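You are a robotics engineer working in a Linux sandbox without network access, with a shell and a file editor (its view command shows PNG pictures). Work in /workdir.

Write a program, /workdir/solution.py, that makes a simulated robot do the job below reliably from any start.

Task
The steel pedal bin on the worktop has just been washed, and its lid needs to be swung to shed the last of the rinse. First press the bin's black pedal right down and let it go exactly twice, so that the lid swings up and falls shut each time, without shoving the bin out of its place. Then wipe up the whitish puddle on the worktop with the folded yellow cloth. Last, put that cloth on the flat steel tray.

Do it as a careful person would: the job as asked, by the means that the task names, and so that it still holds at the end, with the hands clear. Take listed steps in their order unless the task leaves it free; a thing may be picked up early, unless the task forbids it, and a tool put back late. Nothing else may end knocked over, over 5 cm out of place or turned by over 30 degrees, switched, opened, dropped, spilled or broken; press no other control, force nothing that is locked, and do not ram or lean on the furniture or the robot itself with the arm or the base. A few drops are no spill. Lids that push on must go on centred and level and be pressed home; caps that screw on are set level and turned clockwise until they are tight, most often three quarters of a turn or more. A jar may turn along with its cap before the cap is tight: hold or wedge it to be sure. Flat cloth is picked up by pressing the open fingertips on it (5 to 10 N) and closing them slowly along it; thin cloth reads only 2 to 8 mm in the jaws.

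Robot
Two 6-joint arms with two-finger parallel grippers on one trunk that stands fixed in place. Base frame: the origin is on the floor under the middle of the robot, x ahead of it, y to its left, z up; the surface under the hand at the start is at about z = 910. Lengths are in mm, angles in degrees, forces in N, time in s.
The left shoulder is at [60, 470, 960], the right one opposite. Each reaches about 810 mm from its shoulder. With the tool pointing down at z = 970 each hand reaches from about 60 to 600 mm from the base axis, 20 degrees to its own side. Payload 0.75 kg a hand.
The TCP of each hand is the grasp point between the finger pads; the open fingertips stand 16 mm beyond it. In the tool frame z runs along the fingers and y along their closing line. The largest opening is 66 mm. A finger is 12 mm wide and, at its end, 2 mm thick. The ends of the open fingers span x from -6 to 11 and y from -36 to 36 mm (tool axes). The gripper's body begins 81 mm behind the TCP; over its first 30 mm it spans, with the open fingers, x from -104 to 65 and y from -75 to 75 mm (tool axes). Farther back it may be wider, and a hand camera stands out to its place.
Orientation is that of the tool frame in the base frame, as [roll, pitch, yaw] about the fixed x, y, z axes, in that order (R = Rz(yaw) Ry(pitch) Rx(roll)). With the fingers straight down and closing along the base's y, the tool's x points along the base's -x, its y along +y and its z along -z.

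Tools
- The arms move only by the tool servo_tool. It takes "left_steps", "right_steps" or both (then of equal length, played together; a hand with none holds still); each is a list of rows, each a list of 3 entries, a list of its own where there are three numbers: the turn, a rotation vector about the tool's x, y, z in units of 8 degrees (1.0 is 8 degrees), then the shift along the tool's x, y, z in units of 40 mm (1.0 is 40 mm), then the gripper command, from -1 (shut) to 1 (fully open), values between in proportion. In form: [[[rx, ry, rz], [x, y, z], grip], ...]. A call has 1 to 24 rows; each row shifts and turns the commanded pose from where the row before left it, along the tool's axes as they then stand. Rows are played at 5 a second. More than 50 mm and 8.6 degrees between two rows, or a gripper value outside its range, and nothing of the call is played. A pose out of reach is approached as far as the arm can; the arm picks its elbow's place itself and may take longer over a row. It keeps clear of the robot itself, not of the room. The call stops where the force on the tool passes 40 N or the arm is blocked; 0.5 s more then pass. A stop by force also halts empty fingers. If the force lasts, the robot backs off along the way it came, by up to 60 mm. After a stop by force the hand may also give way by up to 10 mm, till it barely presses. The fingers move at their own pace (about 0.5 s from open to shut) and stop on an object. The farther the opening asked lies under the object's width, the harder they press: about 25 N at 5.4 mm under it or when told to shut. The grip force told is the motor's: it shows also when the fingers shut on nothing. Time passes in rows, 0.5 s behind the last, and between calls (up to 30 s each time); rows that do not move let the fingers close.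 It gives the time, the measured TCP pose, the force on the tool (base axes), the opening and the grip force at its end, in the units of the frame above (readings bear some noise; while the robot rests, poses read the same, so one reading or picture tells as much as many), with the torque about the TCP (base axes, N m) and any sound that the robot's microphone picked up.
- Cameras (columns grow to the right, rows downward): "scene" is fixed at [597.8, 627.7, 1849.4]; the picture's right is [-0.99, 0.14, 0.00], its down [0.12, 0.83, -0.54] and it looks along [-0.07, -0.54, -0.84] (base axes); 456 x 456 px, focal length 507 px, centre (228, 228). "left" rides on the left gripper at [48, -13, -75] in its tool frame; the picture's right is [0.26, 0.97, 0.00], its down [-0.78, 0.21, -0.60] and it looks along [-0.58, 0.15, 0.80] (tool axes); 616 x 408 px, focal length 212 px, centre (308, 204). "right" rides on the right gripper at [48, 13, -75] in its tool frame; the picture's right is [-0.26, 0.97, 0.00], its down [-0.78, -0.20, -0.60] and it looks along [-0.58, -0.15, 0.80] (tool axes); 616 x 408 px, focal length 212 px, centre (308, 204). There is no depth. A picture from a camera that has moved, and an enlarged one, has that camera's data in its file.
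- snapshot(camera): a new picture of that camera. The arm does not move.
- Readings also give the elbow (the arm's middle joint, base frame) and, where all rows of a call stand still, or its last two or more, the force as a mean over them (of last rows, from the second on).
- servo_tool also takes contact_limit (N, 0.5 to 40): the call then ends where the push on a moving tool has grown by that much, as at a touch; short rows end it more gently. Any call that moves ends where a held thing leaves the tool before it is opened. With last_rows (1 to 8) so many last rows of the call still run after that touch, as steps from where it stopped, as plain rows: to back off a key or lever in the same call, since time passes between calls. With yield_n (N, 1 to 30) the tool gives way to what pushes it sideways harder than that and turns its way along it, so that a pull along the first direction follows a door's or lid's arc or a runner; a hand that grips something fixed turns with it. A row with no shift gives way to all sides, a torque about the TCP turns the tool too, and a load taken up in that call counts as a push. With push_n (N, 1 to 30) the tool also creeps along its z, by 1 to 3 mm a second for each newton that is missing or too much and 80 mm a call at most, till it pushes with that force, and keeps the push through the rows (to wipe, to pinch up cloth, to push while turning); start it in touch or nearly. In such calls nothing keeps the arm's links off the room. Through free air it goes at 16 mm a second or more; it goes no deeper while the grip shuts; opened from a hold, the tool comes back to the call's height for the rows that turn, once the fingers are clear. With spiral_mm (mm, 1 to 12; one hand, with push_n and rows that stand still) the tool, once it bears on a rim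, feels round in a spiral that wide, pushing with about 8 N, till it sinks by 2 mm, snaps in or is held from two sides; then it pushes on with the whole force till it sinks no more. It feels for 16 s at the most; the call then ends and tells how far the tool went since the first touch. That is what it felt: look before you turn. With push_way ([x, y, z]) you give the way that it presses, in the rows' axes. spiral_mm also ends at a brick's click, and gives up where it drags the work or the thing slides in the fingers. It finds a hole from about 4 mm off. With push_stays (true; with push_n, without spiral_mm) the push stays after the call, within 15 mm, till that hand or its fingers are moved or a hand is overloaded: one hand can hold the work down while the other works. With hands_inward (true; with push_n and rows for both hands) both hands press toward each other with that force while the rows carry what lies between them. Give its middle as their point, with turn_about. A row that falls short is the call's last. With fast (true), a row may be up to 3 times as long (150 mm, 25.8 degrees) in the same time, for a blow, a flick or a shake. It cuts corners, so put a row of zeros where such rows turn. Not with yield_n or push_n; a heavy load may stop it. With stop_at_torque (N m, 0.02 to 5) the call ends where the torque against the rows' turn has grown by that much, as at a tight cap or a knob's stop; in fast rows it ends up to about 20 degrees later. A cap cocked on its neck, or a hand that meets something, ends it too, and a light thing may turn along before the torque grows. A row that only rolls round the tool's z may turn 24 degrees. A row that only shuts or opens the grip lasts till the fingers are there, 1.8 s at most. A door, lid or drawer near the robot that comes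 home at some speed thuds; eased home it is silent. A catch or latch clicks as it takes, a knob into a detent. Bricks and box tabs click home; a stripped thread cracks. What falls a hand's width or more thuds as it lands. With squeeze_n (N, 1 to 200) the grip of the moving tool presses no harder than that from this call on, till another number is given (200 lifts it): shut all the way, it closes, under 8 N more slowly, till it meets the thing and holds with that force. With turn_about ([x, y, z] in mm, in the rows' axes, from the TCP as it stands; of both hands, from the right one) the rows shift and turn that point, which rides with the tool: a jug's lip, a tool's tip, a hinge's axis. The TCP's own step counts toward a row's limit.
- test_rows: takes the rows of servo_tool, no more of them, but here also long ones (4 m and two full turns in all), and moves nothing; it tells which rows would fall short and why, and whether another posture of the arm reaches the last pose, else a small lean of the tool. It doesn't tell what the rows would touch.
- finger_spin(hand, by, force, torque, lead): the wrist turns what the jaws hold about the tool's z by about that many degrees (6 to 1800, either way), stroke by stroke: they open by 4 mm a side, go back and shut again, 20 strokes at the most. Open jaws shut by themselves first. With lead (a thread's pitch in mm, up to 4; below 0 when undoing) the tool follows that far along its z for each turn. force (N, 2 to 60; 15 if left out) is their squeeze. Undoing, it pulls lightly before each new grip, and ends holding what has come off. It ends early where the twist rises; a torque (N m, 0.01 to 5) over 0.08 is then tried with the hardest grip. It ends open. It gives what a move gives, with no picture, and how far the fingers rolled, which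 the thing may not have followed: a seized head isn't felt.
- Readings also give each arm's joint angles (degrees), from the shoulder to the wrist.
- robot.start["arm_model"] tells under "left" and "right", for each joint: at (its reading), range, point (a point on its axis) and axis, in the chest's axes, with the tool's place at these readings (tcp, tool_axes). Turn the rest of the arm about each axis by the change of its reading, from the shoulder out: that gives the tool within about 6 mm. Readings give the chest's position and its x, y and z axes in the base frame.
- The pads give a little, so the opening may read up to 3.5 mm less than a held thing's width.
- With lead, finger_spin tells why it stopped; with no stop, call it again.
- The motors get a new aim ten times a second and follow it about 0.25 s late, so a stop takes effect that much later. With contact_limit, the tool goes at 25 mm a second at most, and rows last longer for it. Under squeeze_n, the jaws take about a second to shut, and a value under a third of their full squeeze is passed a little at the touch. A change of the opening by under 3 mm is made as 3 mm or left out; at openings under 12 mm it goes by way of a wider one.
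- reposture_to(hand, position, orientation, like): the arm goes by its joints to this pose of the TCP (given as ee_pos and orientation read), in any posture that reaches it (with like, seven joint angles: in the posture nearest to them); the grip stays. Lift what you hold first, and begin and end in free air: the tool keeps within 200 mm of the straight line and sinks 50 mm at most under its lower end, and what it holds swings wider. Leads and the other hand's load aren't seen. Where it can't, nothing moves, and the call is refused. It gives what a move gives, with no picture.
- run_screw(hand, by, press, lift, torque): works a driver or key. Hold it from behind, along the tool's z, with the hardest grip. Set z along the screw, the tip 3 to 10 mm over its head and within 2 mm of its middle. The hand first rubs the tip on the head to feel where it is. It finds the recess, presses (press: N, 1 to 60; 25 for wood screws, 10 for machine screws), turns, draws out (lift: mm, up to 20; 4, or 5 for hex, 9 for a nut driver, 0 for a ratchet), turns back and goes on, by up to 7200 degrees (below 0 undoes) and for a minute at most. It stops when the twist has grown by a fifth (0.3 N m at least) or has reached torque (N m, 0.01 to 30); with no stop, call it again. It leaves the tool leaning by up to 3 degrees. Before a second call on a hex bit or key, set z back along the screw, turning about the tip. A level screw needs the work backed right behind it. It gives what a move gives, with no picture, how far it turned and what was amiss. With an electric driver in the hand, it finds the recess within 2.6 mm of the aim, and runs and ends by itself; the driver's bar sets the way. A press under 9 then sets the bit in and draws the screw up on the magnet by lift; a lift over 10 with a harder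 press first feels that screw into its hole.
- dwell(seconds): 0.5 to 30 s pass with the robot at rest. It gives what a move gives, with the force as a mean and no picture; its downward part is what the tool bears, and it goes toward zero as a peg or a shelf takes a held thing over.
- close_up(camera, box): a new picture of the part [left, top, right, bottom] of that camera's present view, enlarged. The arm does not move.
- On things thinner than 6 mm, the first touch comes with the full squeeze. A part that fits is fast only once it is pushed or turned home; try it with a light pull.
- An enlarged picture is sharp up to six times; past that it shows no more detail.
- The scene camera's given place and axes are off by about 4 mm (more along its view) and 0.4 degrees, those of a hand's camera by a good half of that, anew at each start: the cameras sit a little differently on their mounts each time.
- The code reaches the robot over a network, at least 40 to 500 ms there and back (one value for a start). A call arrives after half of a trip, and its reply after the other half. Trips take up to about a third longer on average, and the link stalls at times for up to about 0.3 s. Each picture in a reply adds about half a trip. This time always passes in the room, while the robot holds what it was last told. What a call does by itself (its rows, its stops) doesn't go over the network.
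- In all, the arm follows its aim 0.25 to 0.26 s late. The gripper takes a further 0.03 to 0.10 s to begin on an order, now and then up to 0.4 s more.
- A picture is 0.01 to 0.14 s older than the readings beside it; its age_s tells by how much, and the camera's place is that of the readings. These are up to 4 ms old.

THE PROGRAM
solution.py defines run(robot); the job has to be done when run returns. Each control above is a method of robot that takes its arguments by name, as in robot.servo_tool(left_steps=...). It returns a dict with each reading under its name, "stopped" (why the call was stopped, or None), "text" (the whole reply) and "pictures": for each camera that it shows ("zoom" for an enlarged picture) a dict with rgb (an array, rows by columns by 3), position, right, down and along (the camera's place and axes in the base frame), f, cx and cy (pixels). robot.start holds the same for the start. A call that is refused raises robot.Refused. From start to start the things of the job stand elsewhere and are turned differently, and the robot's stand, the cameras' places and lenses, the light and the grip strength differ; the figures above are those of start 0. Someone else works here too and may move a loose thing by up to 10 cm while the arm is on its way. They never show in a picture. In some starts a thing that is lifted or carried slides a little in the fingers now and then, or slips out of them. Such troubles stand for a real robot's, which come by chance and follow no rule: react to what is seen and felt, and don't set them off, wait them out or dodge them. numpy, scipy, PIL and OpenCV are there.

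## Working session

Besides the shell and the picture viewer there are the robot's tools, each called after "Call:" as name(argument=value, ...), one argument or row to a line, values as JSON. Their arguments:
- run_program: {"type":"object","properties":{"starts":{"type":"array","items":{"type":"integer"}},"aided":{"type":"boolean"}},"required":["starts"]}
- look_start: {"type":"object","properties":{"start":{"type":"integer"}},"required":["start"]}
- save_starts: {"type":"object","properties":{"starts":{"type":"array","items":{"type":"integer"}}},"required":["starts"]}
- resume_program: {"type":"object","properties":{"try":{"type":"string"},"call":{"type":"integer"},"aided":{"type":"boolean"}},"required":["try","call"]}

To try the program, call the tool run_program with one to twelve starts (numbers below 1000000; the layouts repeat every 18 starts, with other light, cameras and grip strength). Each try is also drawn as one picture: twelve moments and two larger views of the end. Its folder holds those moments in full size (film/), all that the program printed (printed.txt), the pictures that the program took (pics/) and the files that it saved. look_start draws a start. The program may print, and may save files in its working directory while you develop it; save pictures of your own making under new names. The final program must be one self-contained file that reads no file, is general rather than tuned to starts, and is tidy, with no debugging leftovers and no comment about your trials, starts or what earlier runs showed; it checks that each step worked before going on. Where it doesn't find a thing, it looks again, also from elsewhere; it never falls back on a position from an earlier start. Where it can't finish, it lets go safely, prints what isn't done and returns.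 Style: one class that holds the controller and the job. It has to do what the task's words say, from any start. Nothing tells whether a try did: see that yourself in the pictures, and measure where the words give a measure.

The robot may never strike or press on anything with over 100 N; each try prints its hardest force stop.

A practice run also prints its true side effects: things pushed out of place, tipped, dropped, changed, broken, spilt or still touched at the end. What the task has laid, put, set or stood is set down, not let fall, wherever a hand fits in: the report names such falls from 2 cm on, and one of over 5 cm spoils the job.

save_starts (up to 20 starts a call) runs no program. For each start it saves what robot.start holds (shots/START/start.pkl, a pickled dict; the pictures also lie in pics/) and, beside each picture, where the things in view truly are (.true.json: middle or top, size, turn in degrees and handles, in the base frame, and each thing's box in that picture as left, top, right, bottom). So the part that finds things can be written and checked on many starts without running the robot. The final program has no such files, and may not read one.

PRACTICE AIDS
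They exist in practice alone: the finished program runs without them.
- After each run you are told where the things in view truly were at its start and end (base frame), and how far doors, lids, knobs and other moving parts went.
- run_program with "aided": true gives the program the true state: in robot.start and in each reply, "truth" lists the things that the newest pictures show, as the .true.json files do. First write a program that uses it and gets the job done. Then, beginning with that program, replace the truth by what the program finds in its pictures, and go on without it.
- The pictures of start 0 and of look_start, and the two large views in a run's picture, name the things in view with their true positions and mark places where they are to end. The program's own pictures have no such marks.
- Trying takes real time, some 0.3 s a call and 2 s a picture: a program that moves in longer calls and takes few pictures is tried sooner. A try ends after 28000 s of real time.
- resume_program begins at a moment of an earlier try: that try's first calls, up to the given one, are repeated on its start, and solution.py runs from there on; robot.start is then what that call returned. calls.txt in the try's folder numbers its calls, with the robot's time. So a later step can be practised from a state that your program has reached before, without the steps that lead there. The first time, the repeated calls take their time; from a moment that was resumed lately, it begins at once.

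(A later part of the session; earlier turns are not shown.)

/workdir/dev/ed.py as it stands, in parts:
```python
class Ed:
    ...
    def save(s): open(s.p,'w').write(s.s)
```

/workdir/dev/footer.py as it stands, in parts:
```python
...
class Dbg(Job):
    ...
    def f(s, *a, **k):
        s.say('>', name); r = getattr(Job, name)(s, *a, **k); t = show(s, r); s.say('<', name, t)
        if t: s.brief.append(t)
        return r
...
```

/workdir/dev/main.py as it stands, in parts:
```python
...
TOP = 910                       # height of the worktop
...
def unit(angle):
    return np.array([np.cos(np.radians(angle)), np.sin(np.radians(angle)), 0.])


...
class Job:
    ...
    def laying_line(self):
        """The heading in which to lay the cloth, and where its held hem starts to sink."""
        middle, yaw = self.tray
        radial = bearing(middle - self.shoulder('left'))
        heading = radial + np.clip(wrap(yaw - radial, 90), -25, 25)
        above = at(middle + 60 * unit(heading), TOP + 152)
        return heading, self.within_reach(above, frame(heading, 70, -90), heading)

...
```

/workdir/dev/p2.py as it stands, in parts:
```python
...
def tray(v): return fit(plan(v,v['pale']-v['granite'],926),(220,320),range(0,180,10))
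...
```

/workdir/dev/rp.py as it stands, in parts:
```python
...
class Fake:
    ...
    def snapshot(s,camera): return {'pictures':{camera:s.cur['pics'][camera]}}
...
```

```bash
cd /workdir && sed -n 330,690p solution.py
```

```text
        near = np.ix_(abs(PLAN_X[:, 0] - x) < radius, abs(PLAN_Y[0] - y) < radius)
        weights = self.stencils(PLAN_X[near] - x, PLAN_Y[near] - y, yaw, size)
        return sum((layer[near] * weight).sum() for layer, weight in zip(maps, weights))

    def fit(self, maps, size, yaws, allowed):
        """The rectangle that suits the maps best: its middle, yaw and rating."""
        radius = int((np.hypot(*size) / 2 + 2 * BAND) / CELL / 2)
        steps = np.arange(-radius, radius + 1) * 2 * CELL
        coarse = [blur(layer, 1)[::2, ::2] for layer in maps]
        ratings = np.array([sum(cv2.filter2D(layer, -1, weight, borderType=cv2.BORDER_CONSTANT)
                                for layer, weight in zip(coarse, self.stencils(steps[:, None], steps, yaw, size)))
                            for yaw in yaws])
        k, i, j = np.unravel_index(np.where(allowed[::2, ::2], ratings, -9).argmax(), ratings.shape)
        guess = np.array([PLAN_X[2 * i, 0], PLAN_Y[0, 2 * j], yaws[k]])
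        best = minimize(lambda pose: -self.rate(maps, size, *pose), guess, method='Nelder-Mead',
                        options={'initial_simplex': guess + 4 * np.eye(4, 3, -1), 'xatol': .3, 'fatol': 1e-3})
        return at(best.x, TOP), best.x[2], -best.fun

    def see_pedal(self):
        """A dark plate with bare worktop before it and the bin right behind it."""
        z = PEDAL_TOP - 3
        bare = self.fused('granite', z)
        around = cv2.blur(bare, (61, 61))
        behind, before = (np.roll(around, int(shift / CELL), 0) for shift in (-BIN_BEHIND_PEDAL, 110))
        maps = self.evidence(self.plan(self.views[0], 'dark', z), z), bare
        middle, yaw, rating = self.fit(maps, PEDAL_SIZE, [-15, 0, 15], (behind < .1) & (before > .3))
        return (middle, yaw) if rating > 1.1 else None

    def see_cloth(self):
        """A yellow square with nothing yellow around it."""
        z = CLOTH_TOP - 8
        yellow = self.evidence(self.fused('yellow', z), z)
        middle, yaw, rating = self.fit((yellow, 1 - np.maximum(yellow, 0)), CLOTH_SIZE, range(0, 90, 10), PLAN_X > 0)
        return (middle, yaw) if rating > 1.4 else None

    def tray_maps(self):
        z = TRAY_TOP - 2
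        return self.evidence(np.maximum(self.fused('pale', z), self.fused('yellow', z)), z), self.fused('granite', z)

    def see_tray(self):
        """A large pale rectangle in the granite."""
        allowed = apart((PLAN_X, PLAN_Y), self.shoulder('left')) < 920
        middle, yaw, rating = self.fit(self.tray_maps(), TRAY_SIZE, range(0, 180, 10), allowed)
        return (middle, yaw) if rating > 1.35 else None

    def see_puddle(self):
        """A flat whitish patch with granite all round it: its middle and its mask in the plan."""
        pale = [self.plan(view, 'pale') for view in self.views]
        bare = self.plan(self.views[0], 'granite')
        _, labels, stats, _ = cv2.connectedComponentsWithStats((self.evidence(pale[0], TOP) > .5).astype(np.uint8))
        found, best = None, 0
        for k in np.flatnonzero(abs(stats[:, cv2.CC_STAT_AREA] * CELL ** 2 - 8000) < 7200):
            patch = labels == k
            border = bare[grown(patch, 18) & ~grown(patch, 6)].mean()
            score = border * sum(layer[patch].mean() for layer in pale)
            if border > .85 and score > best:
                found, best = (centre(patch), patch), score
        return found

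    def search(self, name, see):
        """Look at one place after another till the thing is seen, and seen there again from before it."""
        places, found = list(LEFT_SIDE), see()
        for _ in range(2 * len(LEFT_SIDE)):
            if not found and not places:
                break
            self.aim('left', found[0] if found else places.pop(0))
            self.look('left')
            before, found = found, see()
            if before and found and apart(before[0], found[0]) < 40:
                return found
        raise RuntimeError(f'the {name} was not found')

    def track_tray(self):
        """Follow the tray where the last look plainly shows that it has moved."""
        maps, (known, known_yaw) = self.tray_maps(), self.tray
        middle, yaw, rating = self.fit(maps, TRAY_SIZE, range(0, 180, 10), apart((PLAN_X, PLAN_Y), known) < 150)
        if rating > max(1.1, self.rate(maps, TRAY_SIZE, *known[:2], known_yaw) + .2):
            self.tray = middle, yaw

    def track_both(self):
        self.track_tray()
        self.cloth = self.see_cloth() or self.search('cloth', self.see_cloth)

    # ---------------------------------------------------------------- the pedal

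    def swing_lid(self):
        """Clear the scene camera's view, then tread till the lid has swung twice."""
        self.move('right', np.array([280., -520., 1140.]), frame(0, 10))
        self.aim('left', (400, 400))
        self.look('left')
        swings, pedal = 0, None
        for _ in range(5):
            if pedal is None:
                pedal, axes = self.face_pedal()
            if self.tread(pedal, axes):
                swings += 1
            else:
                pedal = None
            if swings == 2 or pedal is None:
                self.move('right', self.tip('right') - 160 * axes[:, 2])
            if swings == 2:
                return
        raise RuntimeError(f'the pedal went down {swings} times')

    def face_pedal(self):
        """Bring the right hand before the pedal; give the place to press and the tool's axes."""
        for place in RIGHT_SIDE:
            self.aim('right', place)
            self.look('right')
            found = self.see_pedal()
            for _ in range(3):
                if not found:
                    break
                middle, yaw = found
                axes = frame(yaw, 45, 90)
                self.move('right', at(middle, PEDAL_TOP) - 110 * axes[:, 2], axes)
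                self.look('right')
                found = self.see_pedal()
                if found and apart(found[0], middle) < 30:
                    return at(found[0] - 3 * unit(yaw), PEDAL_TOP), axes
        raise RuntimeError('the pedal was not found')

    def tread(self, pedal, axes):
        """Press the pedal to its stop and let it go; tell by its click or the lid's thud if that worked."""
        self.jaws['right'] = SHUT
        self.move('right', pedal + 20 * UP, axes, step=25, tolerance=6)
        self.heard.clear()
        asked = 0
        for _ in range(14):
            tip = self.tip('right')
            down = 15 if tip[2] > PEDAL_TOP - 9 else 8
            asked += down
            free = self.move('right', at((tip + pedal) / 2, tip[2] - down), axes, step=8)
            deep = 'click' in self.heard or tip[2] < PEDAL_TOP - 24
            if not free or (deep and tip[2] - self.tip('right')[2] < 1.5):
                break
        bottom = self.tip('right')[2]
        self.move('right', self.tip('right') + (asked + 15) * UP, step=25)
        self.rise('right', PEDAL_TOP + 15)
        self.note(self.robot.dwell(seconds=2))
        return 'click' in self.heard or ('thud' in self.heard and bottom < PEDAL_TOP - 18)

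    # ---------------------------------------------------------------- the wiping

    def leaning(self, point, heading):
        """Axes for pressing at a place: the farther out it lies, the more the fingers lean."""
        beyond = np.clip((apart(point, self.shoulder('left')) - 520) / HAND, 0, 1)
        return frame(heading, np.clip(np.degrees(np.arcsin(beyond)), 12, 52), -90)

    def pressing_spot(self):
        """The middle of that part of the cloth which lies clear of the tray."""
        cloth = covered(self.cloth, CLOTH_SIZE)
        clear = cloth & ~covered(self.tray, TRAY_SIZE, 15)
        if clear.sum() < .25 * cloth.sum() or centre(clear)[0] > self.tray[0][0]:
            raise RuntimeError('the cloth lies across the rim of the tray')
        return centre(clear)

    def press_cloth(self, heading):
        """Set the shut left fingers on the cloth; give where they lie from its middle."""
        for _ in range(5):
            spot = self.pressing_spot()
            axes = self.leaning(spot, heading)
            self.rise('left', 1010)
            self.jaws['left'] = OPEN
            self.move('left', self.within_reach(at(spot, CLOTH_TOP), axes) - 110 * axes[:, 2], axes)
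            self.look('left')
            self.track_both()
            expected, spot = spot, self.pressing_spot()
            if apart(spot, expected) > 30:
                continue
            self.jaws['left'] = SHUT
            self.move('left', self.within_reach(at(spot, CLOTH_TOP + 20), axes), axes, step=25, tolerance=8)
            for _ in range(6):
                before = self.tip('left')[2]
                self.hold('left', 5, push=8)
                if before < CLOTH_TOP + 11 and before - self.tip('left')[2] < 1:
                    break
            if self.tip('left')[2] > TOP + 8:
                return at(self.tip('left') - self.cloth[0], 0)
        raise RuntimeError('the fingers did not get onto the cloth')

    def drag(self, goal, heading, tolerance=None):
        """Slide the pressed cloth along the worktop."""
        axes = self.leaning(goal, heading)
        goal = self.within_reach(at(goal, CLOTH_TOP), axes)
        self.move('left', goal, axes, step=13, turn=3, tolerance=tolerance, push=7)

    def lane(self, x):
        """The nearest line along the worktop on which the cloth passes before the tray."""
        middle, yaw = self.tray
        tray_front = middle[0] - abs(unit(yaw)[:2]) @ TRAY_SIZE / 2
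        return max(min(x, tray_front - 120), self.edge() + 70)

    def wipe_puddle(self):
        """Slide the cloth to and fro over the puddle, draw it aside and look, till nothing is left."""
        self.aim('right', (640, 200))
        self.look('right')
        self.tray = self.search('tray', self.see_tray)
        middle, patch = self.search('puddle', self.see_puddle)
        area = grown(patch, 15)
        self.cloth = self.search('cloth', self.see_cloth)
        for _ in range(4):
            heading = bearing(middle - self.shoulder('left'))
            out = unit(heading)
            held = self.press_cloth(heading)
            start, near = self.tip('left'), middle + held - 70 * out
            self.drag((self.lane((start[0] + near[0]) / 2), (start[1] + near[1]) / 2), heading)
            self.drag(near, heading)
            for _ in range(5):
                self.drag(middle + held + 15 * out, heading)
                self.drag(near, heading)
            self.drag((self.lane(self.edge() + 110), max(middle[1] + 190, 170)), heading)
            left = self.leftover(middle, area)
            self.track_both()
            if left.sum() * CELL ** 2 < 50:
                return
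            middle = centre(left)
        raise RuntimeError('some of the puddle stays')

    def leftover(self, middle, area):
        """The part of the area that no view shows as bare granite, from two places if need be."""
        bare = np.zeros(PLAN_X.shape, np.float32)
        for aside in ((-50, 60, 0), (20, -60, 0)):
            self.aim('left', middle + aside)
            self.look('left', 'right')
            bare = np.maximum(bare, self.fused('granite', TOP))
            left = area & (blur(bare, 1) < .5)
            if not left.any():
                break
        return left

    # ---------------------------------------------------------------- onto the tray

    def bring_to_edge(self):
        """Slide the cloth, turned square, until a strip of it stands out over the front edge."""
        for attempt in range(6):
            middle, yaw = self.cloth
            x = self.edge() + CLOTH_SIZE[1] / 2 - OVERHANG
            twist = -wrap(yaw, 90)
            if abs(twist) < 10 + attempt and abs(middle[0] - x) < 8 and 60 < middle[1] < 210:
                return
            heading = -50 - twist / 2
            held = self.press_cloth(heading)
            goal = np.array([x, 170 if abs(middle[1] - 100) < 35 else 100, TOP])
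            self.drag(goal + held, heading - wrap(self.cloth[1], 90), tolerance=5)
            self.aim('left', goal)
            self.look('left')
            self.track_both()
        raise RuntimeError('the cloth could not be brought to the edge')

    def holding(self):
        return self.jaws['left'] == SHUT and self.reading['left_gripper_width'] > 6

    def feel_edge(self, inward, axes):
        """Creep inward till the lower finger just touches the worktop's front face; give that place."""
        self.move('left', self.tip('left') + 4 * inward, axes)  # takes up the joints' friction
        for _ in range(11):
            before = self.tip('left')
            self.move('left', before + 4 * inward, axes)
            if (self.tip('left') - before) @ inward < 1.5:
                break
        return self.tip('left')

    def pick_up(self):
        """Take the overhanging strip by its faces and lift it inward; tell whether it is held."""
        middle, yaw = self.cloth
        heading = wrap(yaw, 90)
        inward, axes = unit(heading), frame(heading, 65, -90)
        to_edge = (middle[0] - self.edge()) / inward[0]
        hem = at(middle - (to_edge + 12) * inward, CLOTH_TOP - 3)
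        self.move('left', hem - 60 * inward + 90 * UP, axes)
        self.move('left', hem - 60 * inward + 10 * UP, axes, tolerance=6)
        self.move('left', hem, axes, step=15, tolerance=4)
        spare = max(CLOTH_SIZE[1] / 2 - to_edge - BITE, 3)
        hem = at(self.feel_edge(inward, axes) - (FINGER_SWEEP + spare) * inward, CLOTH_TOP - 4)
        self.move('left', hem, axes, step=10, tolerance=4)
        self.grip('left', SHUT)
        if not self.holding():
            self.grip('left', OPEN)
            self.move('left', hem - 60 * inward + 10 * UP, axes)
            return False
        self.move('left', hem + 35 * inward + 40 * UP, axes, step=12)
        if self.holding():
            self.move('left', hem + 130 * inward + 165 * UP, frame(heading, 50, -90), step=18)
        return self.holding()

    def laying_line(self):
        """The heading in which to lay the cloth, and where its held hem starts to sink."""
        middle, yaw = self.tray
        radial = bearing(middle - self.shoulder('left'))
        heading = radial + np.clip(wrap(yaw - radial, 90), -25, 25)
        above = at(middle + 60 * unit(heading), TOP + 152)
        return heading, self.within_reach(above, frame(heading, 70, -90), heading)

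    def lay_down(self):
        """Let the hanging cloth touch the tray, draw it out flat and let go; False if it is lost before."""
        heading, above = self.laying_line()
        self.move('left', above - 150 * unit(heading) + 28 * UP, frame(heading, 50, -90), step=25)
        self.look('right')
        self.track_tray()
        heading, above = self.laying_line()
        out, low = unit(heading), frame(heading, 50, -90)
        end = at(above - 105 * out, TOP + 48)
        path = [(above + 13 * UP, frame(heading, 70, -90), 20, 12)]
        path += [(above + (end - above) * part, frame(heading, 70 - 20 * part, -90), 12, None)
                 for part in np.linspace(0, 1, 6)]
        path += [(self.within_reach(at(self.tray[0] - 48 * out, TOP + 42), low, heading), low, 10, 6)]
        for goal, axes, step, tolerance in path:
            self.move('left', goal, axes, step=step, tolerance=tolerance)
            if not self.holding():
                return False
        self.grip('left', .1)
        self.move('left', self.tip('left') - 70 * low[:, 2], step=12)
        self.rise('left', 1080)
        return True

    def put_on_tray(self):
        """Carry the cloth from the worktop's edge to the tray, anew if it isn't seen lying there."""
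        for _ in range(5):
            self.bring_to_edge()
            lifted = self.pick_up()
            if not (lifted and self.lay_down()):
                print('The cloth got away from the fingers.')
            self.aim('left', self.tray[0] if lifted else self.cloth[0])
            self.look('left', 'right')
            self.track_both()
            if covered(self.tray, TRAY_SIZE)[covered(self.cloth, CLOTH_SIZE)].mean() > .85:
                return
        raise RuntimeError('the cloth does not lie on the tray')

    # ---------------------------------------------------------------- the job

    def let_go(self):
        """Set down whatever is held and raise both hands."""
        if self.holding():
            self.move('left', at(self.tip('left'), TOP + 45), step=15)
            self.grip('left', OPEN)
        for hand in ('left', 'right'):
            self.rise(hand, 1080)

    def run(self):
        steps = [("swing the bin's lid twice", self.swing_lid),
                 ('wipe up the puddle', self.wipe_puddle),
                 ('put the cloth on the tray', self.put_on_tray)]
        for k, (_, step) in enumerate(steps):
            try:
                step()
            except (RuntimeError, self.robot.Refused) as trouble:
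                print(f'Not done, as {trouble}: ' + '; '.join(name for name, _ in steps[k:]))
                self.let_go()
                return
        print('Done: the lid swung twice, the puddle is wiped up and the cloth lies on the tray.')


def run(robot):
    Job(robot).run()
```

View /workdir/t.png

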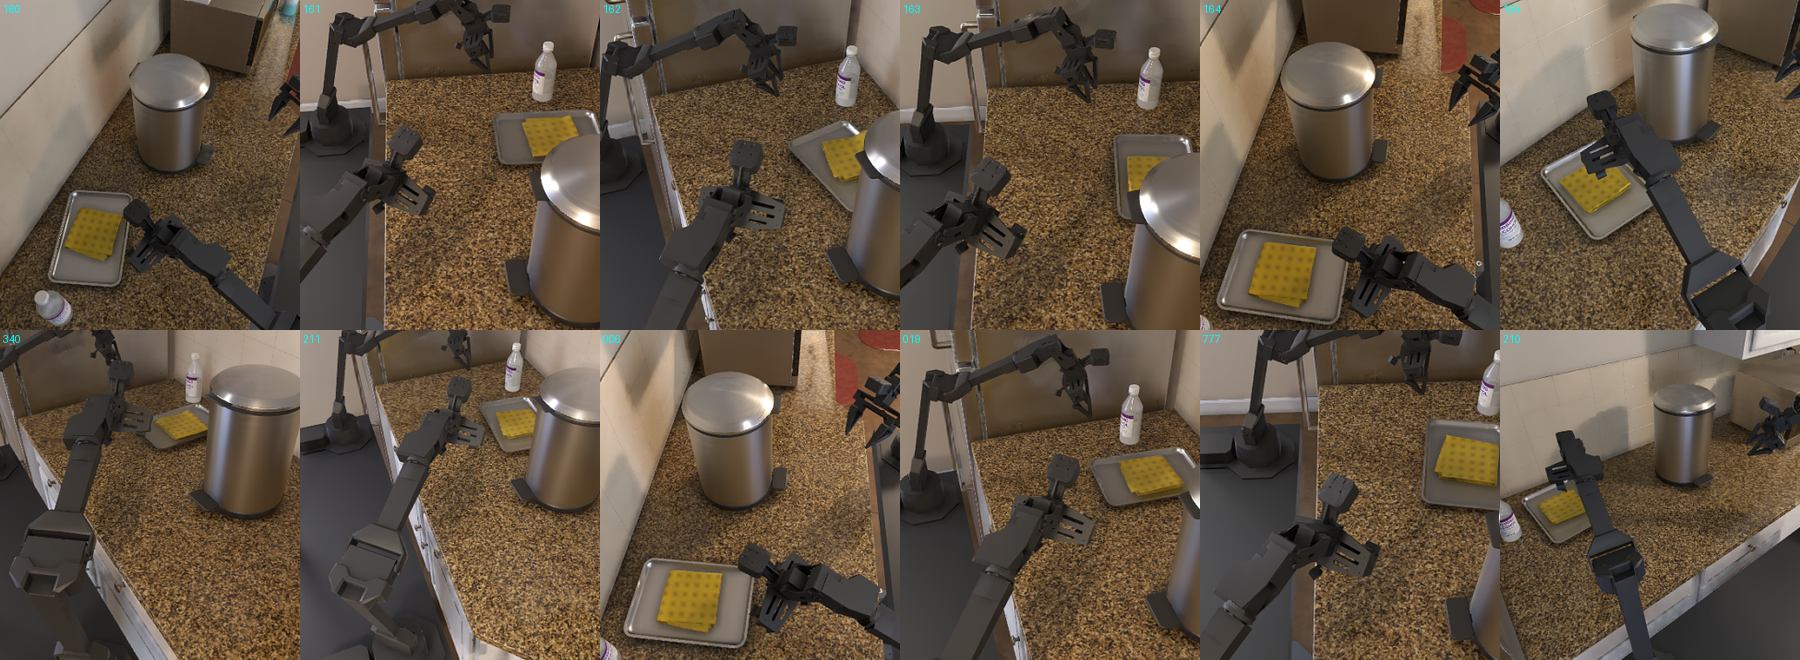

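View /workdir/runs/034_start162/film.png

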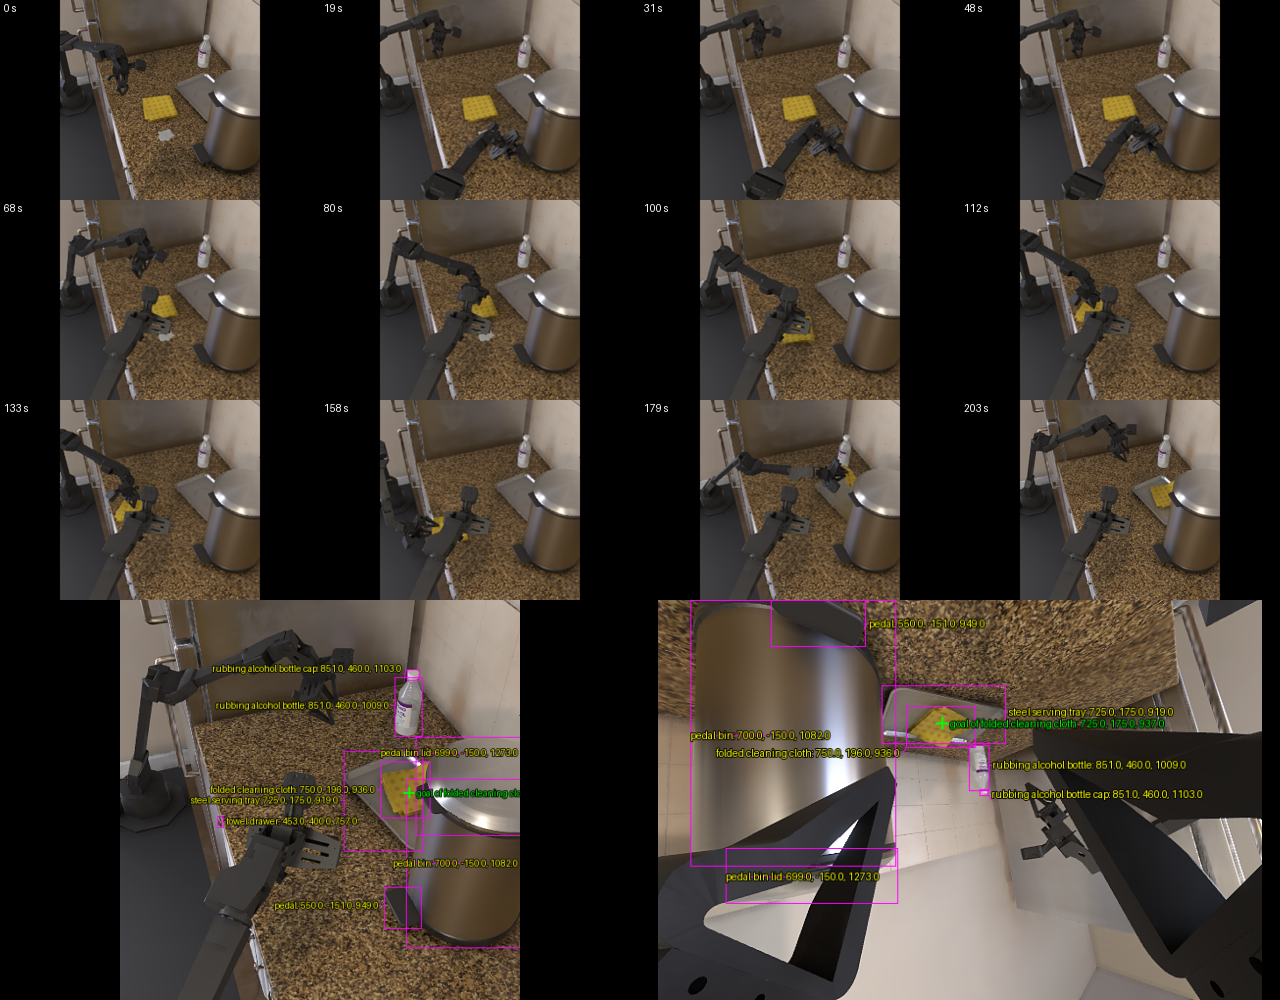

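```bash
cd /workdir && ls runs/034_start162/pics | tail -12; tail -32 runs/034_start162/calls.txt | cut -c1-200; cat dev/lay.py; cat dev/frames.py; cat dev/e13.py
```

```text
108_left.json
108_left.png
131_zoom.json
131_zoom.png
132_right.json
132_right.png
149_zoom.json
149_zoom.png
150_left.json
150_left.png
151_right.json
151_right.png
92 153.6 s servo_tool
93 154.7 s servo_tool
94 155.8 s servo_tool
95 157.0 s servo_tool
96 158.2 s servo_tool
97 159.3 s servo_tool
98 160.5 s servo_tool
99 161.7 s servo_tool
100 163.1 s servo_tool
101 164.4 s servo_tool
102 166.3 s servo_tool
103 168.2 s servo_tool
104 171.2 s servo_tool
105 174.2 s servo_tool
106 174.6 s close_up
107 175.4 s snapshot
108 178.8 s servo_tool
109 180.0 s servo_tool
110 181.6 s servo_tool
111 182.9 s servo_tool
112 184.4 s servo_tool
113 186.0 s servo_tool
114 187.7 s servo_tool
115 190.1 s servo_tool
116 191.9 s servo_tool
117 193.4 s servo_tool
118 195.7 s servo_tool
119 197.7 s servo_tool
120 200.6 s servo_tool
121 201.1 s close_up
122 201.9 s snapshot
123 202.7 s snapshot
np.set_printoptions(suppress=True,precision=0)
class D(Job):
    def play(s,hand,rows,push=None):
        r=super().play(hand,rows,push)
        t=s.robot.snapshot(camera='right'); 
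        print(s.tip('left'), *[(x['centre'],x['yaw']) for x in t['truth'] if 'tray' in x['name'] or 'cloth' in x['name']])
        return r
    def lay_down(self):
        heading, above = self.laying_line()
        out, low = unit(heading), frame(heading, 50, -90)
        self.move('left', above + 13 * UP, frame(heading, 70, -90), step=20, tolerance=12)
        for back, z, lean in PATH:
            self.move('left', at(above - back * out, TOP + z), frame(heading, lean, -90), step=12)
        self.move('left', self.within_reach(at(self.tray[0] - 45 * out, TOP + 42), low), low, step=10, tolerance=6)
        self.grip('left', .1)
        self.move('left', self.tip('left') - 70 * low[:, 2], step=12)
def run(robot):
    j=D(robot); j.offset['left']=np.array(OFF); j.jaws['left']=SHUT; j.tray=TRAY
    j.lay_down()
import glob,json,sys,numpy as np
from PIL import Image,ImageDraw
d=sorted(glob.glob('runs/*'))[-1] if len(sys.argv)<2 else sys.argv[1]
fs=sorted(glob.glob(d+'/pics/*right.png'))[-15:]
M=Image.new('RGB',(5*300,((len(fs)+4)//5)*225))
a=np.array(Image.open(fs[-1]).convert('RGB')).astype(int)
m=(a[...,1]-a[...,2]>70); ys,xs=np.nonzero(m); c=(np.median(xs),np.median(ys))
for k,f in enumerate(fs):
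    im=Image.open(f).convert('RGB').crop((c[0]-50,c[1]-35,c[0]+70,c[1]+55)).resize((300,225),Image.LANCZOS).rotate(180)
    ImageDraw.Draw(im).text((3,3),str(k),fill=(0,255,255)); M.paste(im,(300*(k%5),225*(k//5)))
M.save('t.png')
import glob,re,sys,numpy as np
for d in sorted(sum([glob.glob(f'runs/{p}*') for p in sys.argv[1:]],[])):
    try: L=open(d+'/log.txt').read()
    except: continue
    for m in re.finditer(r'< bring_to_edge (over\S+)(.*?)> lay_down(.*?)< lay_down',L,re.S):
        over=re.findall(r'over\S+',m[0])[-1]; felt=re.findall(r'felt\S+',m[0])
        P=[np.array(x.split(),float) for x in re.findall(r'play left \d+ None \[([^\]]*)\]',m[3])]
        if len(P)>8: print(d[5:],over,felt[-1:] ,' '.join(f'{p[2]-910:.0f}' for p in P[1:-2]))
```

```bash
cd /workdir && python -c "
from PIL import Image
a=[Image.open(f'runs/034_start162/pics/{n}.png').convert('RGB') for n in ('149_zoom','150_left','151_right')]
print([x.size for x in a])
M=Image.new('RGB',(1800,900))
M.paste(a[0].resize((int(a[0].size[0]*880/a[0].size[1]),880)),(0,0))
M.paste(a[1],(1150,0)); M.paste(a[2],(1150,420))
M.save('t.png')"
```

```text
[(456, 456), (616, 408), (616, 408)]
```

View /workdir/t.png

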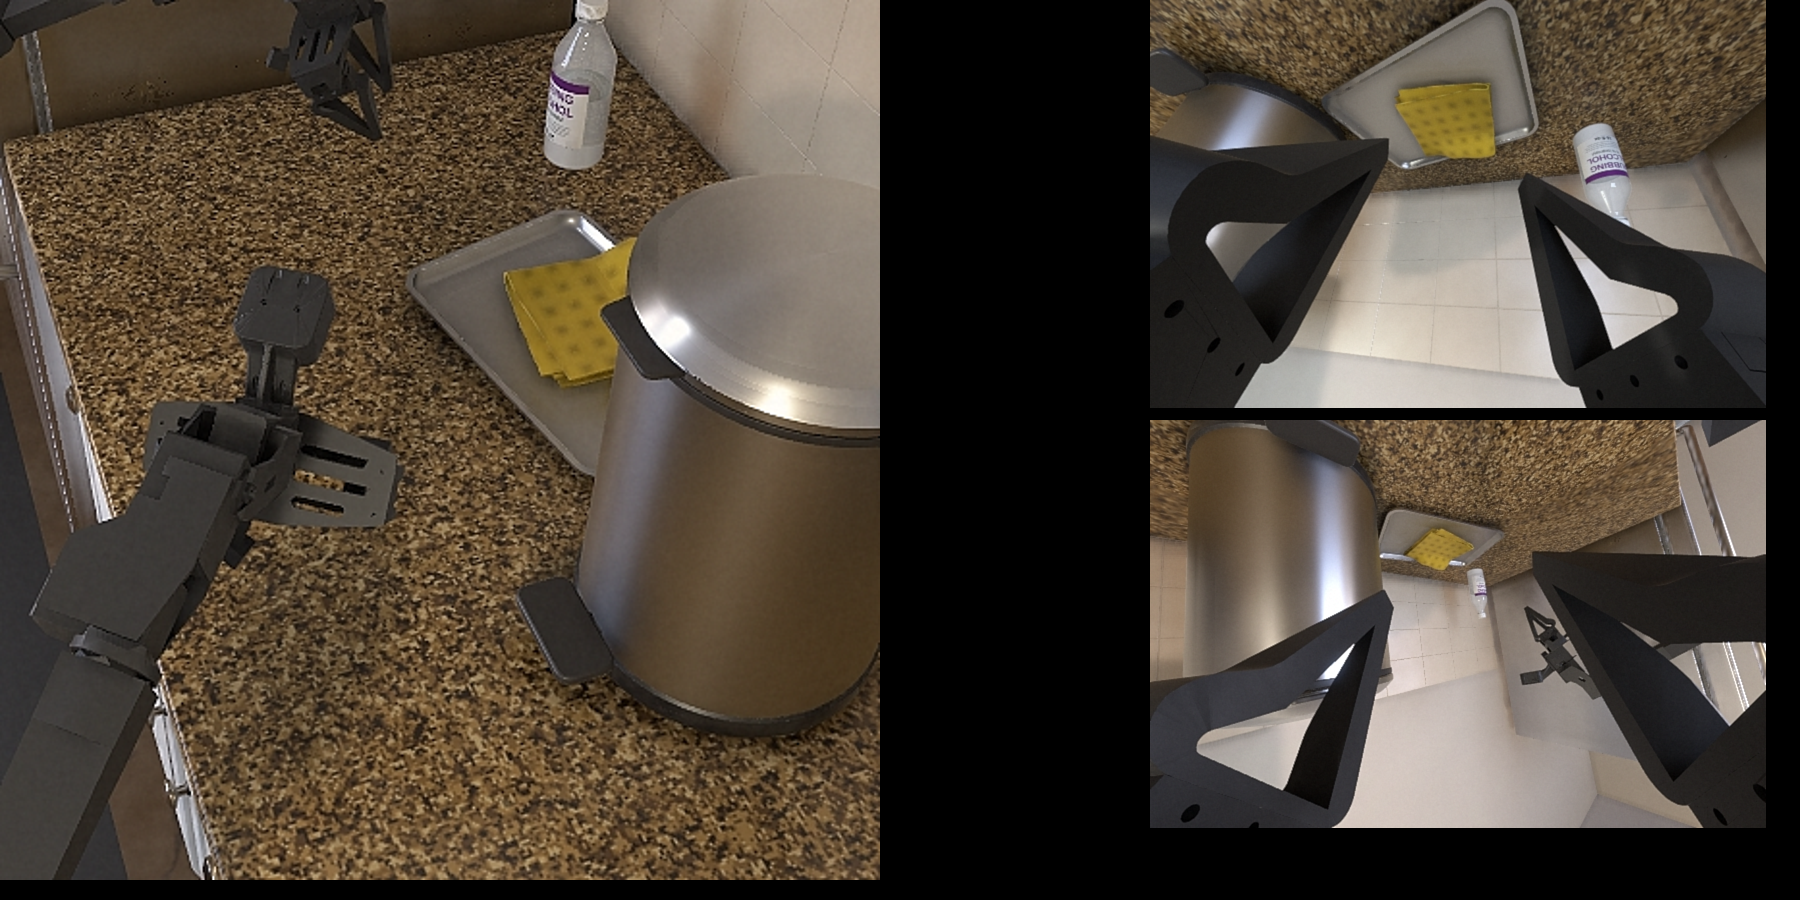

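```bash
cd /workdir && cat dev/footer.py && cp solution.py dev/final_v1.py && cat dev/ed.py && cat dev/drop.py
```

```text
import pickle, traceback
np.set_printoptions(suppress=True, linewidth=200)
class Dbg(Job):
    def __init__(s, robot):
        super().__init__(robot); s.log = []; s.lines = []; s.brief = []
    def say(s, *a): s.lines.append(f"t{s.reading['t']:.0f} " + ' '.join(map(str, a)))
    def study(s, picture, hand=None):
        s.log[-1]['pics'][hand or 'scene'] = picture
        return super().study(picture, hand)
    def look(s, *h):
        s.log.append(dict(hands=h, pics={}, reading={k: v for k, v in s.reading.items() if k not in ('pictures', 'truth')}, by=[f.name for f in traceback.extract_stack()][-4:-1]))
        super().look(*h)
        s.say('look', len(s.log)-1, h, [s.offset[x][:2].round() for x in h], 'edge', s.edge())
    def fit(s, e, size, *a):
        r = super().fit(e, size, *a); s.say('  fit', size, r[0][:2].round(), round(r[1]), round(r[2], 2)); return r
    def play(s, hand, rows, push=None):
        ok = super().play(hand, rows, push)
        s.say('    play', hand, len(rows), push, s.tip(hand).round(), 'F', np.round(s.reading[hand+'_force']), 'w', s.reading[hand+'_gripper_width'], s.heard, s.reading['stopped'] or '')
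        if not ok: s.brief.append('STOP:'+str(s.reading['stopped'])[:60])
        return ok
def _wrap(name, show):
    def f(s, *a, **k):
        s.say('>', name); r = getattr(Job, name)(s, *a, **k); t = show(s, r); s.say('<', name, t)
        if t: s.brief.append(t)
        return r
    setattr(Dbg, name, f)
_wrap('tread', lambda s, r: 'tread:'+''.join(sorted(x[0] for x in s.heard)))
_wrap('see_puddle', lambda s, r: s.say('  puddle', r and (r[0].round(), r[1].sum()*6.25)))
_wrap('press_cloth', lambda s, r: f"press{s.tip('left')[2]:.0f}")
_wrap('leftover', lambda s, r: f'left{r.sum()*6.25:.0f}')
_wrap('bring_to_edge', lambda s, r: f"over{s.edge()+83-s.cloth[0][0]:.0f}/{wrap(s.cloth[1], 90):.0f}")
_wrap('pick_up', lambda s, r: f"w{s.reading['left_gripper_width']:.0f}")
_wrap('lay_down', lambda s, r: '')
_wrap('feel_edge', lambda s, r: f'felt{r[0]-s.edge():.0f}')
_wrap('put_on_tray', lambda s, r: f'share{covered(s.tray, TRAY_SIZE)[covered(s.cloth, CLOTH_SIZE)].mean():.2f}')
def run(robot):
    j = Dbg(robot)
    try: j.run()
    finally:
        print(*j.brief, f"looks{len(j.log)} t{j.reading['t']:.0f}")
        pickle.dump((robot.start['pictures']['scene'], j.log), open('looks.pkl', 'wb')); open('log.txt', 'w').write('\n'.join(j.lines))
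class Ed:
    def __init__(s,p='dev/main.py'): s.p=p; s.s=open(p).read()
    def rep(s,a,b,cnt=1):
        assert s.s.count(a)==cnt,(a,s.s.count(a)); s.s=s.s.replace(a,b)
    def span(s,a,b,new):
        i=s.s.index(a); j=s.s.index(b,i); s.s=s.s[:i]+new+s.s[j:]
    def save(s): open(s.p,'w').write(s.s)
_move = Dbg.move
def move(s, hand, goal, *a, **k):
    r = _move(s, hand, goal, *a, **k)
    if hand == 'left' and s.holding():
        s.nh = getattr(s, 'nh', 0) + 1
        if s.nh == 3:
            s.brief.append(f'DROP{s.nh}@{s.tip("left").round()}')
            s.grip('left', OPEN); s.jaws['left'] = SHUT; s.hold('left', 3)
    return r
Dbg.move = move
```

```bash
cd /workdir && cat > dev/watch.py <<'EOF'

_play = Dbg.play
def play(s, hand, rows, push=None):
    ok = _play(s, hand, rows, push)
    if any(f.name == 'lay_down' for f in traceback.extract_stack()):
        t = s.robot.snapshot(camera='right')
        h, above = s.laying_line(); out = unit(h)
        tr = {('T' if 'tray' in x['name'] else 'C'): x for x in t.get('truth', []) if 'tray' in x['name'] or 'cloth' in x['name']}
        if 'T' in tr and not hasattr(s, 'T0'):
            s.T0 = np.array(tr['T']['centre']); print('offset', s.offset['left'].round(1), 'tray', s.tray, 'true', tr['T']['centre'], tr['T']['yaw'], 'heading', round(h), 'above', round((above - s.tray[0]) @ out))
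        tip = s.tip('left')
        line = f"tip {(tip - s.tray[0]) @ out:.0f},{tip[2] - TOP:.0f}"
        for k, x in tr.items():
            c = np.array(x['centre']); line += f" {k} {(c - s.T0) @ out:.0f},{c[2] - TOP:.0f}"
        print(line)
    return ok
Dbg.play = play
EOF
cat dev/main.py dev/footer.py dev/watch.py > solution.py
```

```text
(no output)
```

Call:
run_program(
  starts=[162,108,126,144],
  aided=true,
)

```text
start 162: the program ran to its end; ended at 212 s after 137 calls; force stops 0; side effects: none; picture: runs/035_start162/film.png
truly, at the start (base frame, mm): pedal middle [550.0, -150.0, 949.0], turned to -0.0 degrees (shut 0.0, open 6.0); folded cleaning cloth middle [476.0, 197.0, 920.0], turned -95.0 degrees; steel serving tray middle [747.0, 191.0, 919.0], turned -169.0 degrees; microwave door middle [527.0, -914.0, 1064.0], turned to 0.0 degrees (shut 0.0, open 100.0); cutlery drawer middle [553.0, -776.0, 757.0], slid to 0.0 (shut 0.0, open 360.0); towel drawer middle [453.0, 400.0, 757.0], slid to 0.0 (shut 0.0, open 360.0)
truly, at the end (base frame, mm): pedal middle [550.0, -150.0, 949.0], turned to -0.0 degrees (shut 0.0, open 6.0); folded cleaning cloth middle [751.0, 201.0, 924.0], turned -88.0 degrees; steel serving tray middle [747.0, 191.0, 919.0], turned -169.0 degrees; pedal bin lid middle [699.0, -150.0, 1273.0], turned to -0.0 degrees (shut 0.0, open 94.0); rubbing alcohol bottle cap middle [851.0, 460.0, 1103.0], turned -95.0 degrees; rubbing alcohol bottle middle [851.0, 460.0, 1009.0], turned -95.0 degrees; pedal bin middle [700.0, -150.0, 1082.0], turned -90.0 degrees; towel drawer middle [453.0, 400.0, 757.0], slid to 0.0 (shut 0.0, open 360.0)
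truly, parts that move: pedal turns from 0 (shut) to 6 (open) degrees: -0 at the start, -0 to 6.5 on the way, -0 at the end; microwave door turns from 0 (shut) to 100 (open) degrees: 0 at the start, 0 to 0 on the way, 0 at the end; cutlery drawer slides from 0 (shut) to 360 (open) mm: 0 at the start, 0 to 0 on the way, 0 at the end; towel drawer slides from 0 (shut) to 360 (open) mm: 0 at the start, 0 to 0 on the way, 0 at the end; pedal bin lid turns from 0 (shut) to 94 (open) degrees: -0 at the start, -0 to 42.9 on the way, -0 at the end; gadget drawer slides from 0 (shut) to 360 (open) mm: 0 at the start, 0 to 0 on the way, 0 at the end
offset [-1.6  5.5  0. ] tray (array([743.64920056, 190.85550729, 910.        ]), np.float64(10.437623285944683)) true [747.0, 191.0, 919.0] -169.0 heading 3 above -10
tip -160,183 C -154,120 T 0,9
tip -9,162 C 2,103 T 0,9
tip -6,146 C 5,85 T 0,9
tip -30,113 C -1,61 T 0,9
tip -52,111 C -22,60 T 0,9
tip -74,91 C -27,51 T 0,9
tip -93,68 C -42,43 T 0,9
tip -110,67 C -58,38 T 0,9
tip -57,47 C -5,34 T 0,9
tip -48,41 C 5,33 T 0,9
tip -47,42 C 4,29 T 0,9
tip -97,65 C 5,14 T 0,9
tip -99,175 C 5,14 T 0,9
Done: the lid swung twice, the puddle is wiped up and the cloth lies on the tray.
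tread:ct tread:ct press932 left0 press932 over32/-5 felt13 w21 share1.00 looks14 t210

start 108: the program ran to its end; ended at 164 s after 135 calls; force stops 0; side effects: none; picture: runs/035_start108/film.png
truly, at the start (base frame, mm): pedal middle [550.0, -150.0, 949.0], turned to -0.0 degrees (shut 0.0, open 6.0); folded cleaning cloth middle [476.0, 197.0, 920.0], turned -95.0 degrees; steel serving tray middle [747.0, 191.0, 919.0], turned -169.0 degrees; microwave door middle [527.0, -914.0, 1064.0], turned to 0.0 degrees (shut 0.0, open 100.0); cutlery drawer middle [553.0, -776.0, 757.0], slid to 0.0 (shut 0.0, open 360.0)
truly, at the end (base frame, mm): pedal middle [550.0, -151.0, 949.0], turned to -0.0 degrees (shut 0.0, open 6.0); folded cleaning cloth middle [756.0, 189.0, 924.0], turned -92.0 degrees; steel serving tray middle [747.0, 191.0, 919.0], turned -169.0 degrees; pedal bin lid middle [699.0, -150.0, 1273.0], turned to -0.0 degrees (shut 0.0, open 94.0); rubbing alcohol bottle cap middle [851.0, 460.0, 1103.0], turned -95.0 degrees; rubbing alcohol bottle middle [851.0, 460.0, 1009.0], turned -95.0 degrees; pedal bin middle [700.0, -150.0, 1082.0], turned -90.0 degrees
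truly, parts that move: pedal turns from 0 (shut) to 6 (open) degrees: -0 at the start, -0 to 6.5 on the way, -0 at the end; microwave door turns from 0 (shut) to 100 (open) degrees: 0 at the start, 0 to 0 on the way, 0 at the end; cutlery drawer slides from 0 (shut) to 360 (open) mm: 0 at the start, 0 to 0 on the way, 0 at the end; pedal bin lid turns from 0 (shut) to 94 (open) degrees: -0 at the start, -0 to 42.1 on the way, -0 at the end
offset [-6.9 -3.5  0. ] tray (array([750.90087102, 195.74624103, 910.        ]), np.float64(10.673092465777891)) true [747.0, 191.0, 919.0] -169.0 heading 3 above -14
tip -167,184 C -160,119 T 0,9
tip -12,162 C 6,99 T 0,9
tip -10,150 C 7,86 T 0,9
tip -32,110 C 14,59 T 0,9
tip -55,113 C -16,59 T 0,9
tip -78,90 C -23,51 T 0,9
tip -98,70 C -46,41 T 0,9
tip -118,52 C -59,38 T 0,9
tip -54,61 C 2,37 T 0,9
tip -47,43 C 9,33 T 0,9
tip -47,43 C 9,29 T 0,9
tip -97,66 C 9,14 T 0,9
tip -100,179 C 9,14 T 0,9
Done: the lid swung twice, the puddle is wiped up and the cloth lies on the tray.
tread:ct tread:ct press932 left0 press932 over34/-4 felt13 w20 share1.00 looks14 t163

start 126: the program ran to its end; ended at 201 s after 137 calls; force stops 0; side effects: none; picture: runs/035_start126/film.png
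truly, at the start (base frame, mm): pedal middle [550.0, -150.0, 949.0], turned to -0.0 degrees (shut 0.0, open 6.0); folded cleaning cloth middle [476.0, 197.0, 920.0], turned -95.0 degrees; steel serving tray middle [747.0, 191.0, 919.0], turned -169.0 degrees; microwave door middle [527.0, -914.0, 1064.0], turned to 0.0 degrees (shut 0.0, open 100.0); cutlery drawer middle [553.0, -776.0, 757.0], slid to 0.0 (shut 0.0, open 360.0); towel drawer middle [453.0, 400.0, 757.0], slid to 0.0 (shut 0.0, open 360.0)
truly, at the end (base frame, mm): pedal middle [550.0, -150.0, 949.0], turned to -0.0 degrees (shut 0.0, open 6.0); folded cleaning cloth middle [747.0, 200.0, 940.0], turned -87.0 degrees; steel serving tray middle [706.0, 168.0, 919.0], turned -167.0 degrees; pedal bin lid middle [699.0, -150.0, 1273.0], turned to -0.0 degrees (shut 0.0, open 94.0); rubbing alcohol bottle cap middle [851.0, 460.0, 1103.0], turned -95.0 degrees; rubbing alcohol bottle middle [851.0, 460.0, 1009.0], turned -95.0 degrees; pedal bin middle [700.0, -150.0, 1082.0], turned -90.0 degrees
truly, parts that move: pedal turns from 0 (shut) to 6 (open) degrees: -0 at the start, -0 to 6.5 on the way, -0 at the end; microwave door turns from 0 (shut) to 100 (open) degrees: 0 at the start, 0 to 0 on the way, 0 at the end; cutlery drawer slides from 0 (shut) to 360 (open) mm: 0 at the start, 0 to 0 on the way, 0 at the end; towel drawer slides from 0 (shut) to 360 (open) mm: 0 at the start, 0 to 0 on the way, 0 at the end; pedal bin lid turns from 0 (shut) to 94 (open) degrees: -0 at the start, -0 to 41 on the way, -0 at the end; gadget drawer slides from 0 (shut) to 360 (open) mm: 0 at the start, 0 to 0 on the way, 0 at the end
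offset [6.3 3.7 0. ] tray (array([735.47804131, 196.19488509, 910.        ]), np.float64(10.373353792448949)) true [747.0, 191.0, 919.0] -169.0 heading 3 above -8
tip -159,184 C -154,121 T 0,9
tip -7,162 C 4,103 T 0,9
tip -5,151 C 6,90 T 0,9
tip -26,108 C 6,58 T 0,9
tip -49,111 C -20,59 T 0,9
tip -71,90 C -24,51 T 0,9
tip -88,84 C -37,49 T -3,9
tip -119,44 C -67,33 T -42,9
tip -51,54 C 1,36 T -42,9
tip -48,42 C 4,39 T -42,9
tip -47,42 C 2,32 T -42,9
tip -99,67 C 1,30 T -42,9
tip -101,170 C 1,30 T -42,9
Done: the lid swung twice, the puddle is wiped up and the cloth lies on the tray.
tread:ct tread:ct press932 left0 press932 over36/-7 felt9 w21 share0.87 looks14 t199

start 144: the program ran to its end; ended at 174 s after 135 calls; force stops 0; side effects: none; picture: runs/035_start144/film.png
truly, at the start (base frame, mm): pedal middle [550.0, -150.0, 949.0], turned to -0.0 degrees (shut 0.0, open 6.0); folded cleaning cloth middle [476.0, 197.0, 920.0], turned -95.0 degrees; steel serving tray middle [747.0, 191.0, 919.0], turned -169.0 degrees; microwave door middle [527.0, -914.0, 1064.0], turned to 0.0 degrees (shut 0.0, open 100.0); cutlery drawer middle [553.0, -776.0, 757.0], slid to 0.0 (shut 0.0, open 360.0)
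truly, at the end (base frame, mm): pedal middle [550.0, -150.0, 949.0], turned to -0.0 degrees (shut 0.0, open 6.0); folded cleaning cloth middle [757.0, 189.0, 924.0], turned -87.0 degrees; steel serving tray middle [747.0, 191.0, 919.0], turned -169.0 degrees; pedal bin lid middle [699.0, -150.0, 1273.0], turned to -0.0 degrees (shut 0.0, open 94.0); rubbing alcohol bottle cap middle [851.0, 460.0, 1103.0], turned -95.0 degrees; rubbing alcohol bottle middle [851.0, 460.0, 1009.0], turned -95.0 degrees; pedal bin middle [700.0, -150.0, 1082.0], turned -90.0 degrees
truly, parts that move: pedal turns from 0 (shut) to 6 (open) degrees: -0 at the start, -0 to 6.5 on the way, -0 at the end; microwave door turns from 0 (shut) to 100 (open) degrees: 0 at the start, 0 to 0 on the way, 0 at the end; cutlery drawer slides from 0 (shut) to 360 (open) mm: 0 at the start, 0 to 0 on the way, 0 at the end; pedal bin lid turns from 0 (shut) to 94 (open) degrees: -0 at the start, -0 to 44.7 on the way, -0 at the end
offset [-6.5 -6.6  0. ] tray (array([751.85850805, 195.08395248, 910.        ]), np.float64(10.463978736683103)) true [747.0, 191.0, 919.0] -169.0 heading 3 above -16
tip -165,180 C -156,115 T 0,9
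tip -18,163 C -3,104 T 0,9
tip -15,159 C 1,97 T 0,9
tip -31,99 C 15,53 T 0,9
tip -58,113 C -23,60 T 0,9
tip -79,90 C -24,49 T 0,9
tip -100,70 C -45,41 T 0,9
tip -118,69 C -60,38 T 0,9
tip -57,41 C 1,32 T 0,9
tip -48,41 C 10,32 T 0,9
tip -47,42 C 10,29 T 0,9
tip -96,65 C 10,14 T 0,9
tip -100,178 C 10,14 T 0,9
Done: the lid swung twice, the puddle is wiped up and the cloth lies on the tray.
tread:ct tread:ct press932 left0 press932 over34/-8 felt12 w21 share1.00 looks14 t172
```

```bash
cd /workdir && cp dev/final_v1.py solution.py && python dev/frames.py runs/035_start126 && cp t.png t1.png && python dev/frames.py runs/035_start162 && python -c "
from PIL import Image
a,b=Image.open('t1.png'),Image.open('t.png')
M=Image.new('RGB',(a.size[0],a.size[1]*2)); M.paste(a,(0,0)); M.paste(b,(0,a.size[1])); M.save('t.png')"; grep -A30 '> lay_down' runs/035_start126/log.txt | cut -c1-150; tail -40 runs/035_start126/calls.txt
```

```text
t164 > lay_down
t167     play left 10 None [ 577.  188. 1094.] F [-16.  13.  -8.] w 21.1 {'thud', 'click'} 
t167 look 12 ('right',) [array([4., 7.])] edge 235.0
t167   fit (220, 320) [728. 197.] 12 1.3
t172     play left 8 None [ 728.  197. 1072.] F [-23.  14.  -4.] w 21.0 {'thud', 'click'} 
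t174     play left 1 None [ 731.  195. 1061.] F [ 9. -8.  4.] w 21.0 {'thud', 'click'} 
t176     play left 3 None [ 709.  194. 1018.] F [ 25. -15.  -1.] w 21.0 {'thud', 'click'} 
t177     play left 2 None [ 686.  192. 1021.] F [ 22. -14.  -2.] w 21.0 {'thud', 'click'} 
t179     play left 3 None [ 664.  194. 1000.] F [ 21. -15.  -2.] w 21.0 {'thud', 'click'} 
t182     play left 3 None [647. 196. 994.] F [17. -8.  1.] w 20.8 {'thud', 'click'} 
t184     play left 4 None [617. 183. 954.] F [13. -8. -1.] w 20.8 {'thud', 'click'} 
t187     play left 8 None [685. 192. 964.] F [-23.  14.  -3.] w 20.6 {'thud', 'click'} 
t189     play left 2 None [688. 194. 952.] F [-23.  13.  -2.] w 20.6 {'thud', 'click'} 
t191     play left 2 None [689. 194. 952.] F [-16.  10.  -1.] w 36.6 {'thud', 'click'} 
t193     play left 6 None [637. 191. 977.] F [ 21. -12.  -0.] w 36.6 {'thud', 'click'} 
t196     play left 5 None [ 635.  194. 1080.] F [-4.  3. -8.] w 36.6 {'thud', 'click'} 
t196 < lay_down 
t199     play left 10 None [ 544.  271. 1166.] F [ 22. -10.  13.] w 65.8 {'thud', 'click'} 
t199 look 13 ('left', 'right') [array([7., 4.]), array([5., 7.])] edge 235.0
t199   fit (220, 320) [693. 172.] 14 1.54
t199   fit (162, 166) [740. 201.] -2 1.68
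t199 < put_on_tray share0.87
98 153.3 s servo_tool
99 154.4 s servo_tool
100 155.5 s servo_tool
101 156.8 s servo_tool
102 157.9 s servo_tool
103 159.5 s servo_tool
104 161.4 s servo_tool
105 164.3 s servo_tool
106 167.1 s servo_tool
107 167.5 s snapshot
108 168.1 s close_up
109 168.8 s snapshot
110 171.9 s servo_tool
111 172.3 s snapshot
112 173.6 s servo_tool
113 173.9 s snapshot
114 175.6 s servo_tool
115 175.9 s snapshot
116 177.4 s servo_tool
117 177.8 s snapshot
118 179.4 s servo_tool
119 179.8 s snapshot
120 181.5 s servo_tool
121 181.9 s snapshot
122 183.8 s servo_tool
123 184.1 s snapshot
124 186.8 s servo_tool
125 187.2 s snapshot
126 188.6 s servo_tool
127 189.0 s snapshot
128 190.6 s servo_tool
129 191.0 s snapshot
130 193.3 s servo_tool
131 193.6 s snapshot
132 195.7 s servo_tool
133 196.1 s snapshot
134 199.1 s servo_tool
135 199.5 s close_up
136 200.2 s snapshot
137 200.9 s snapshot
```

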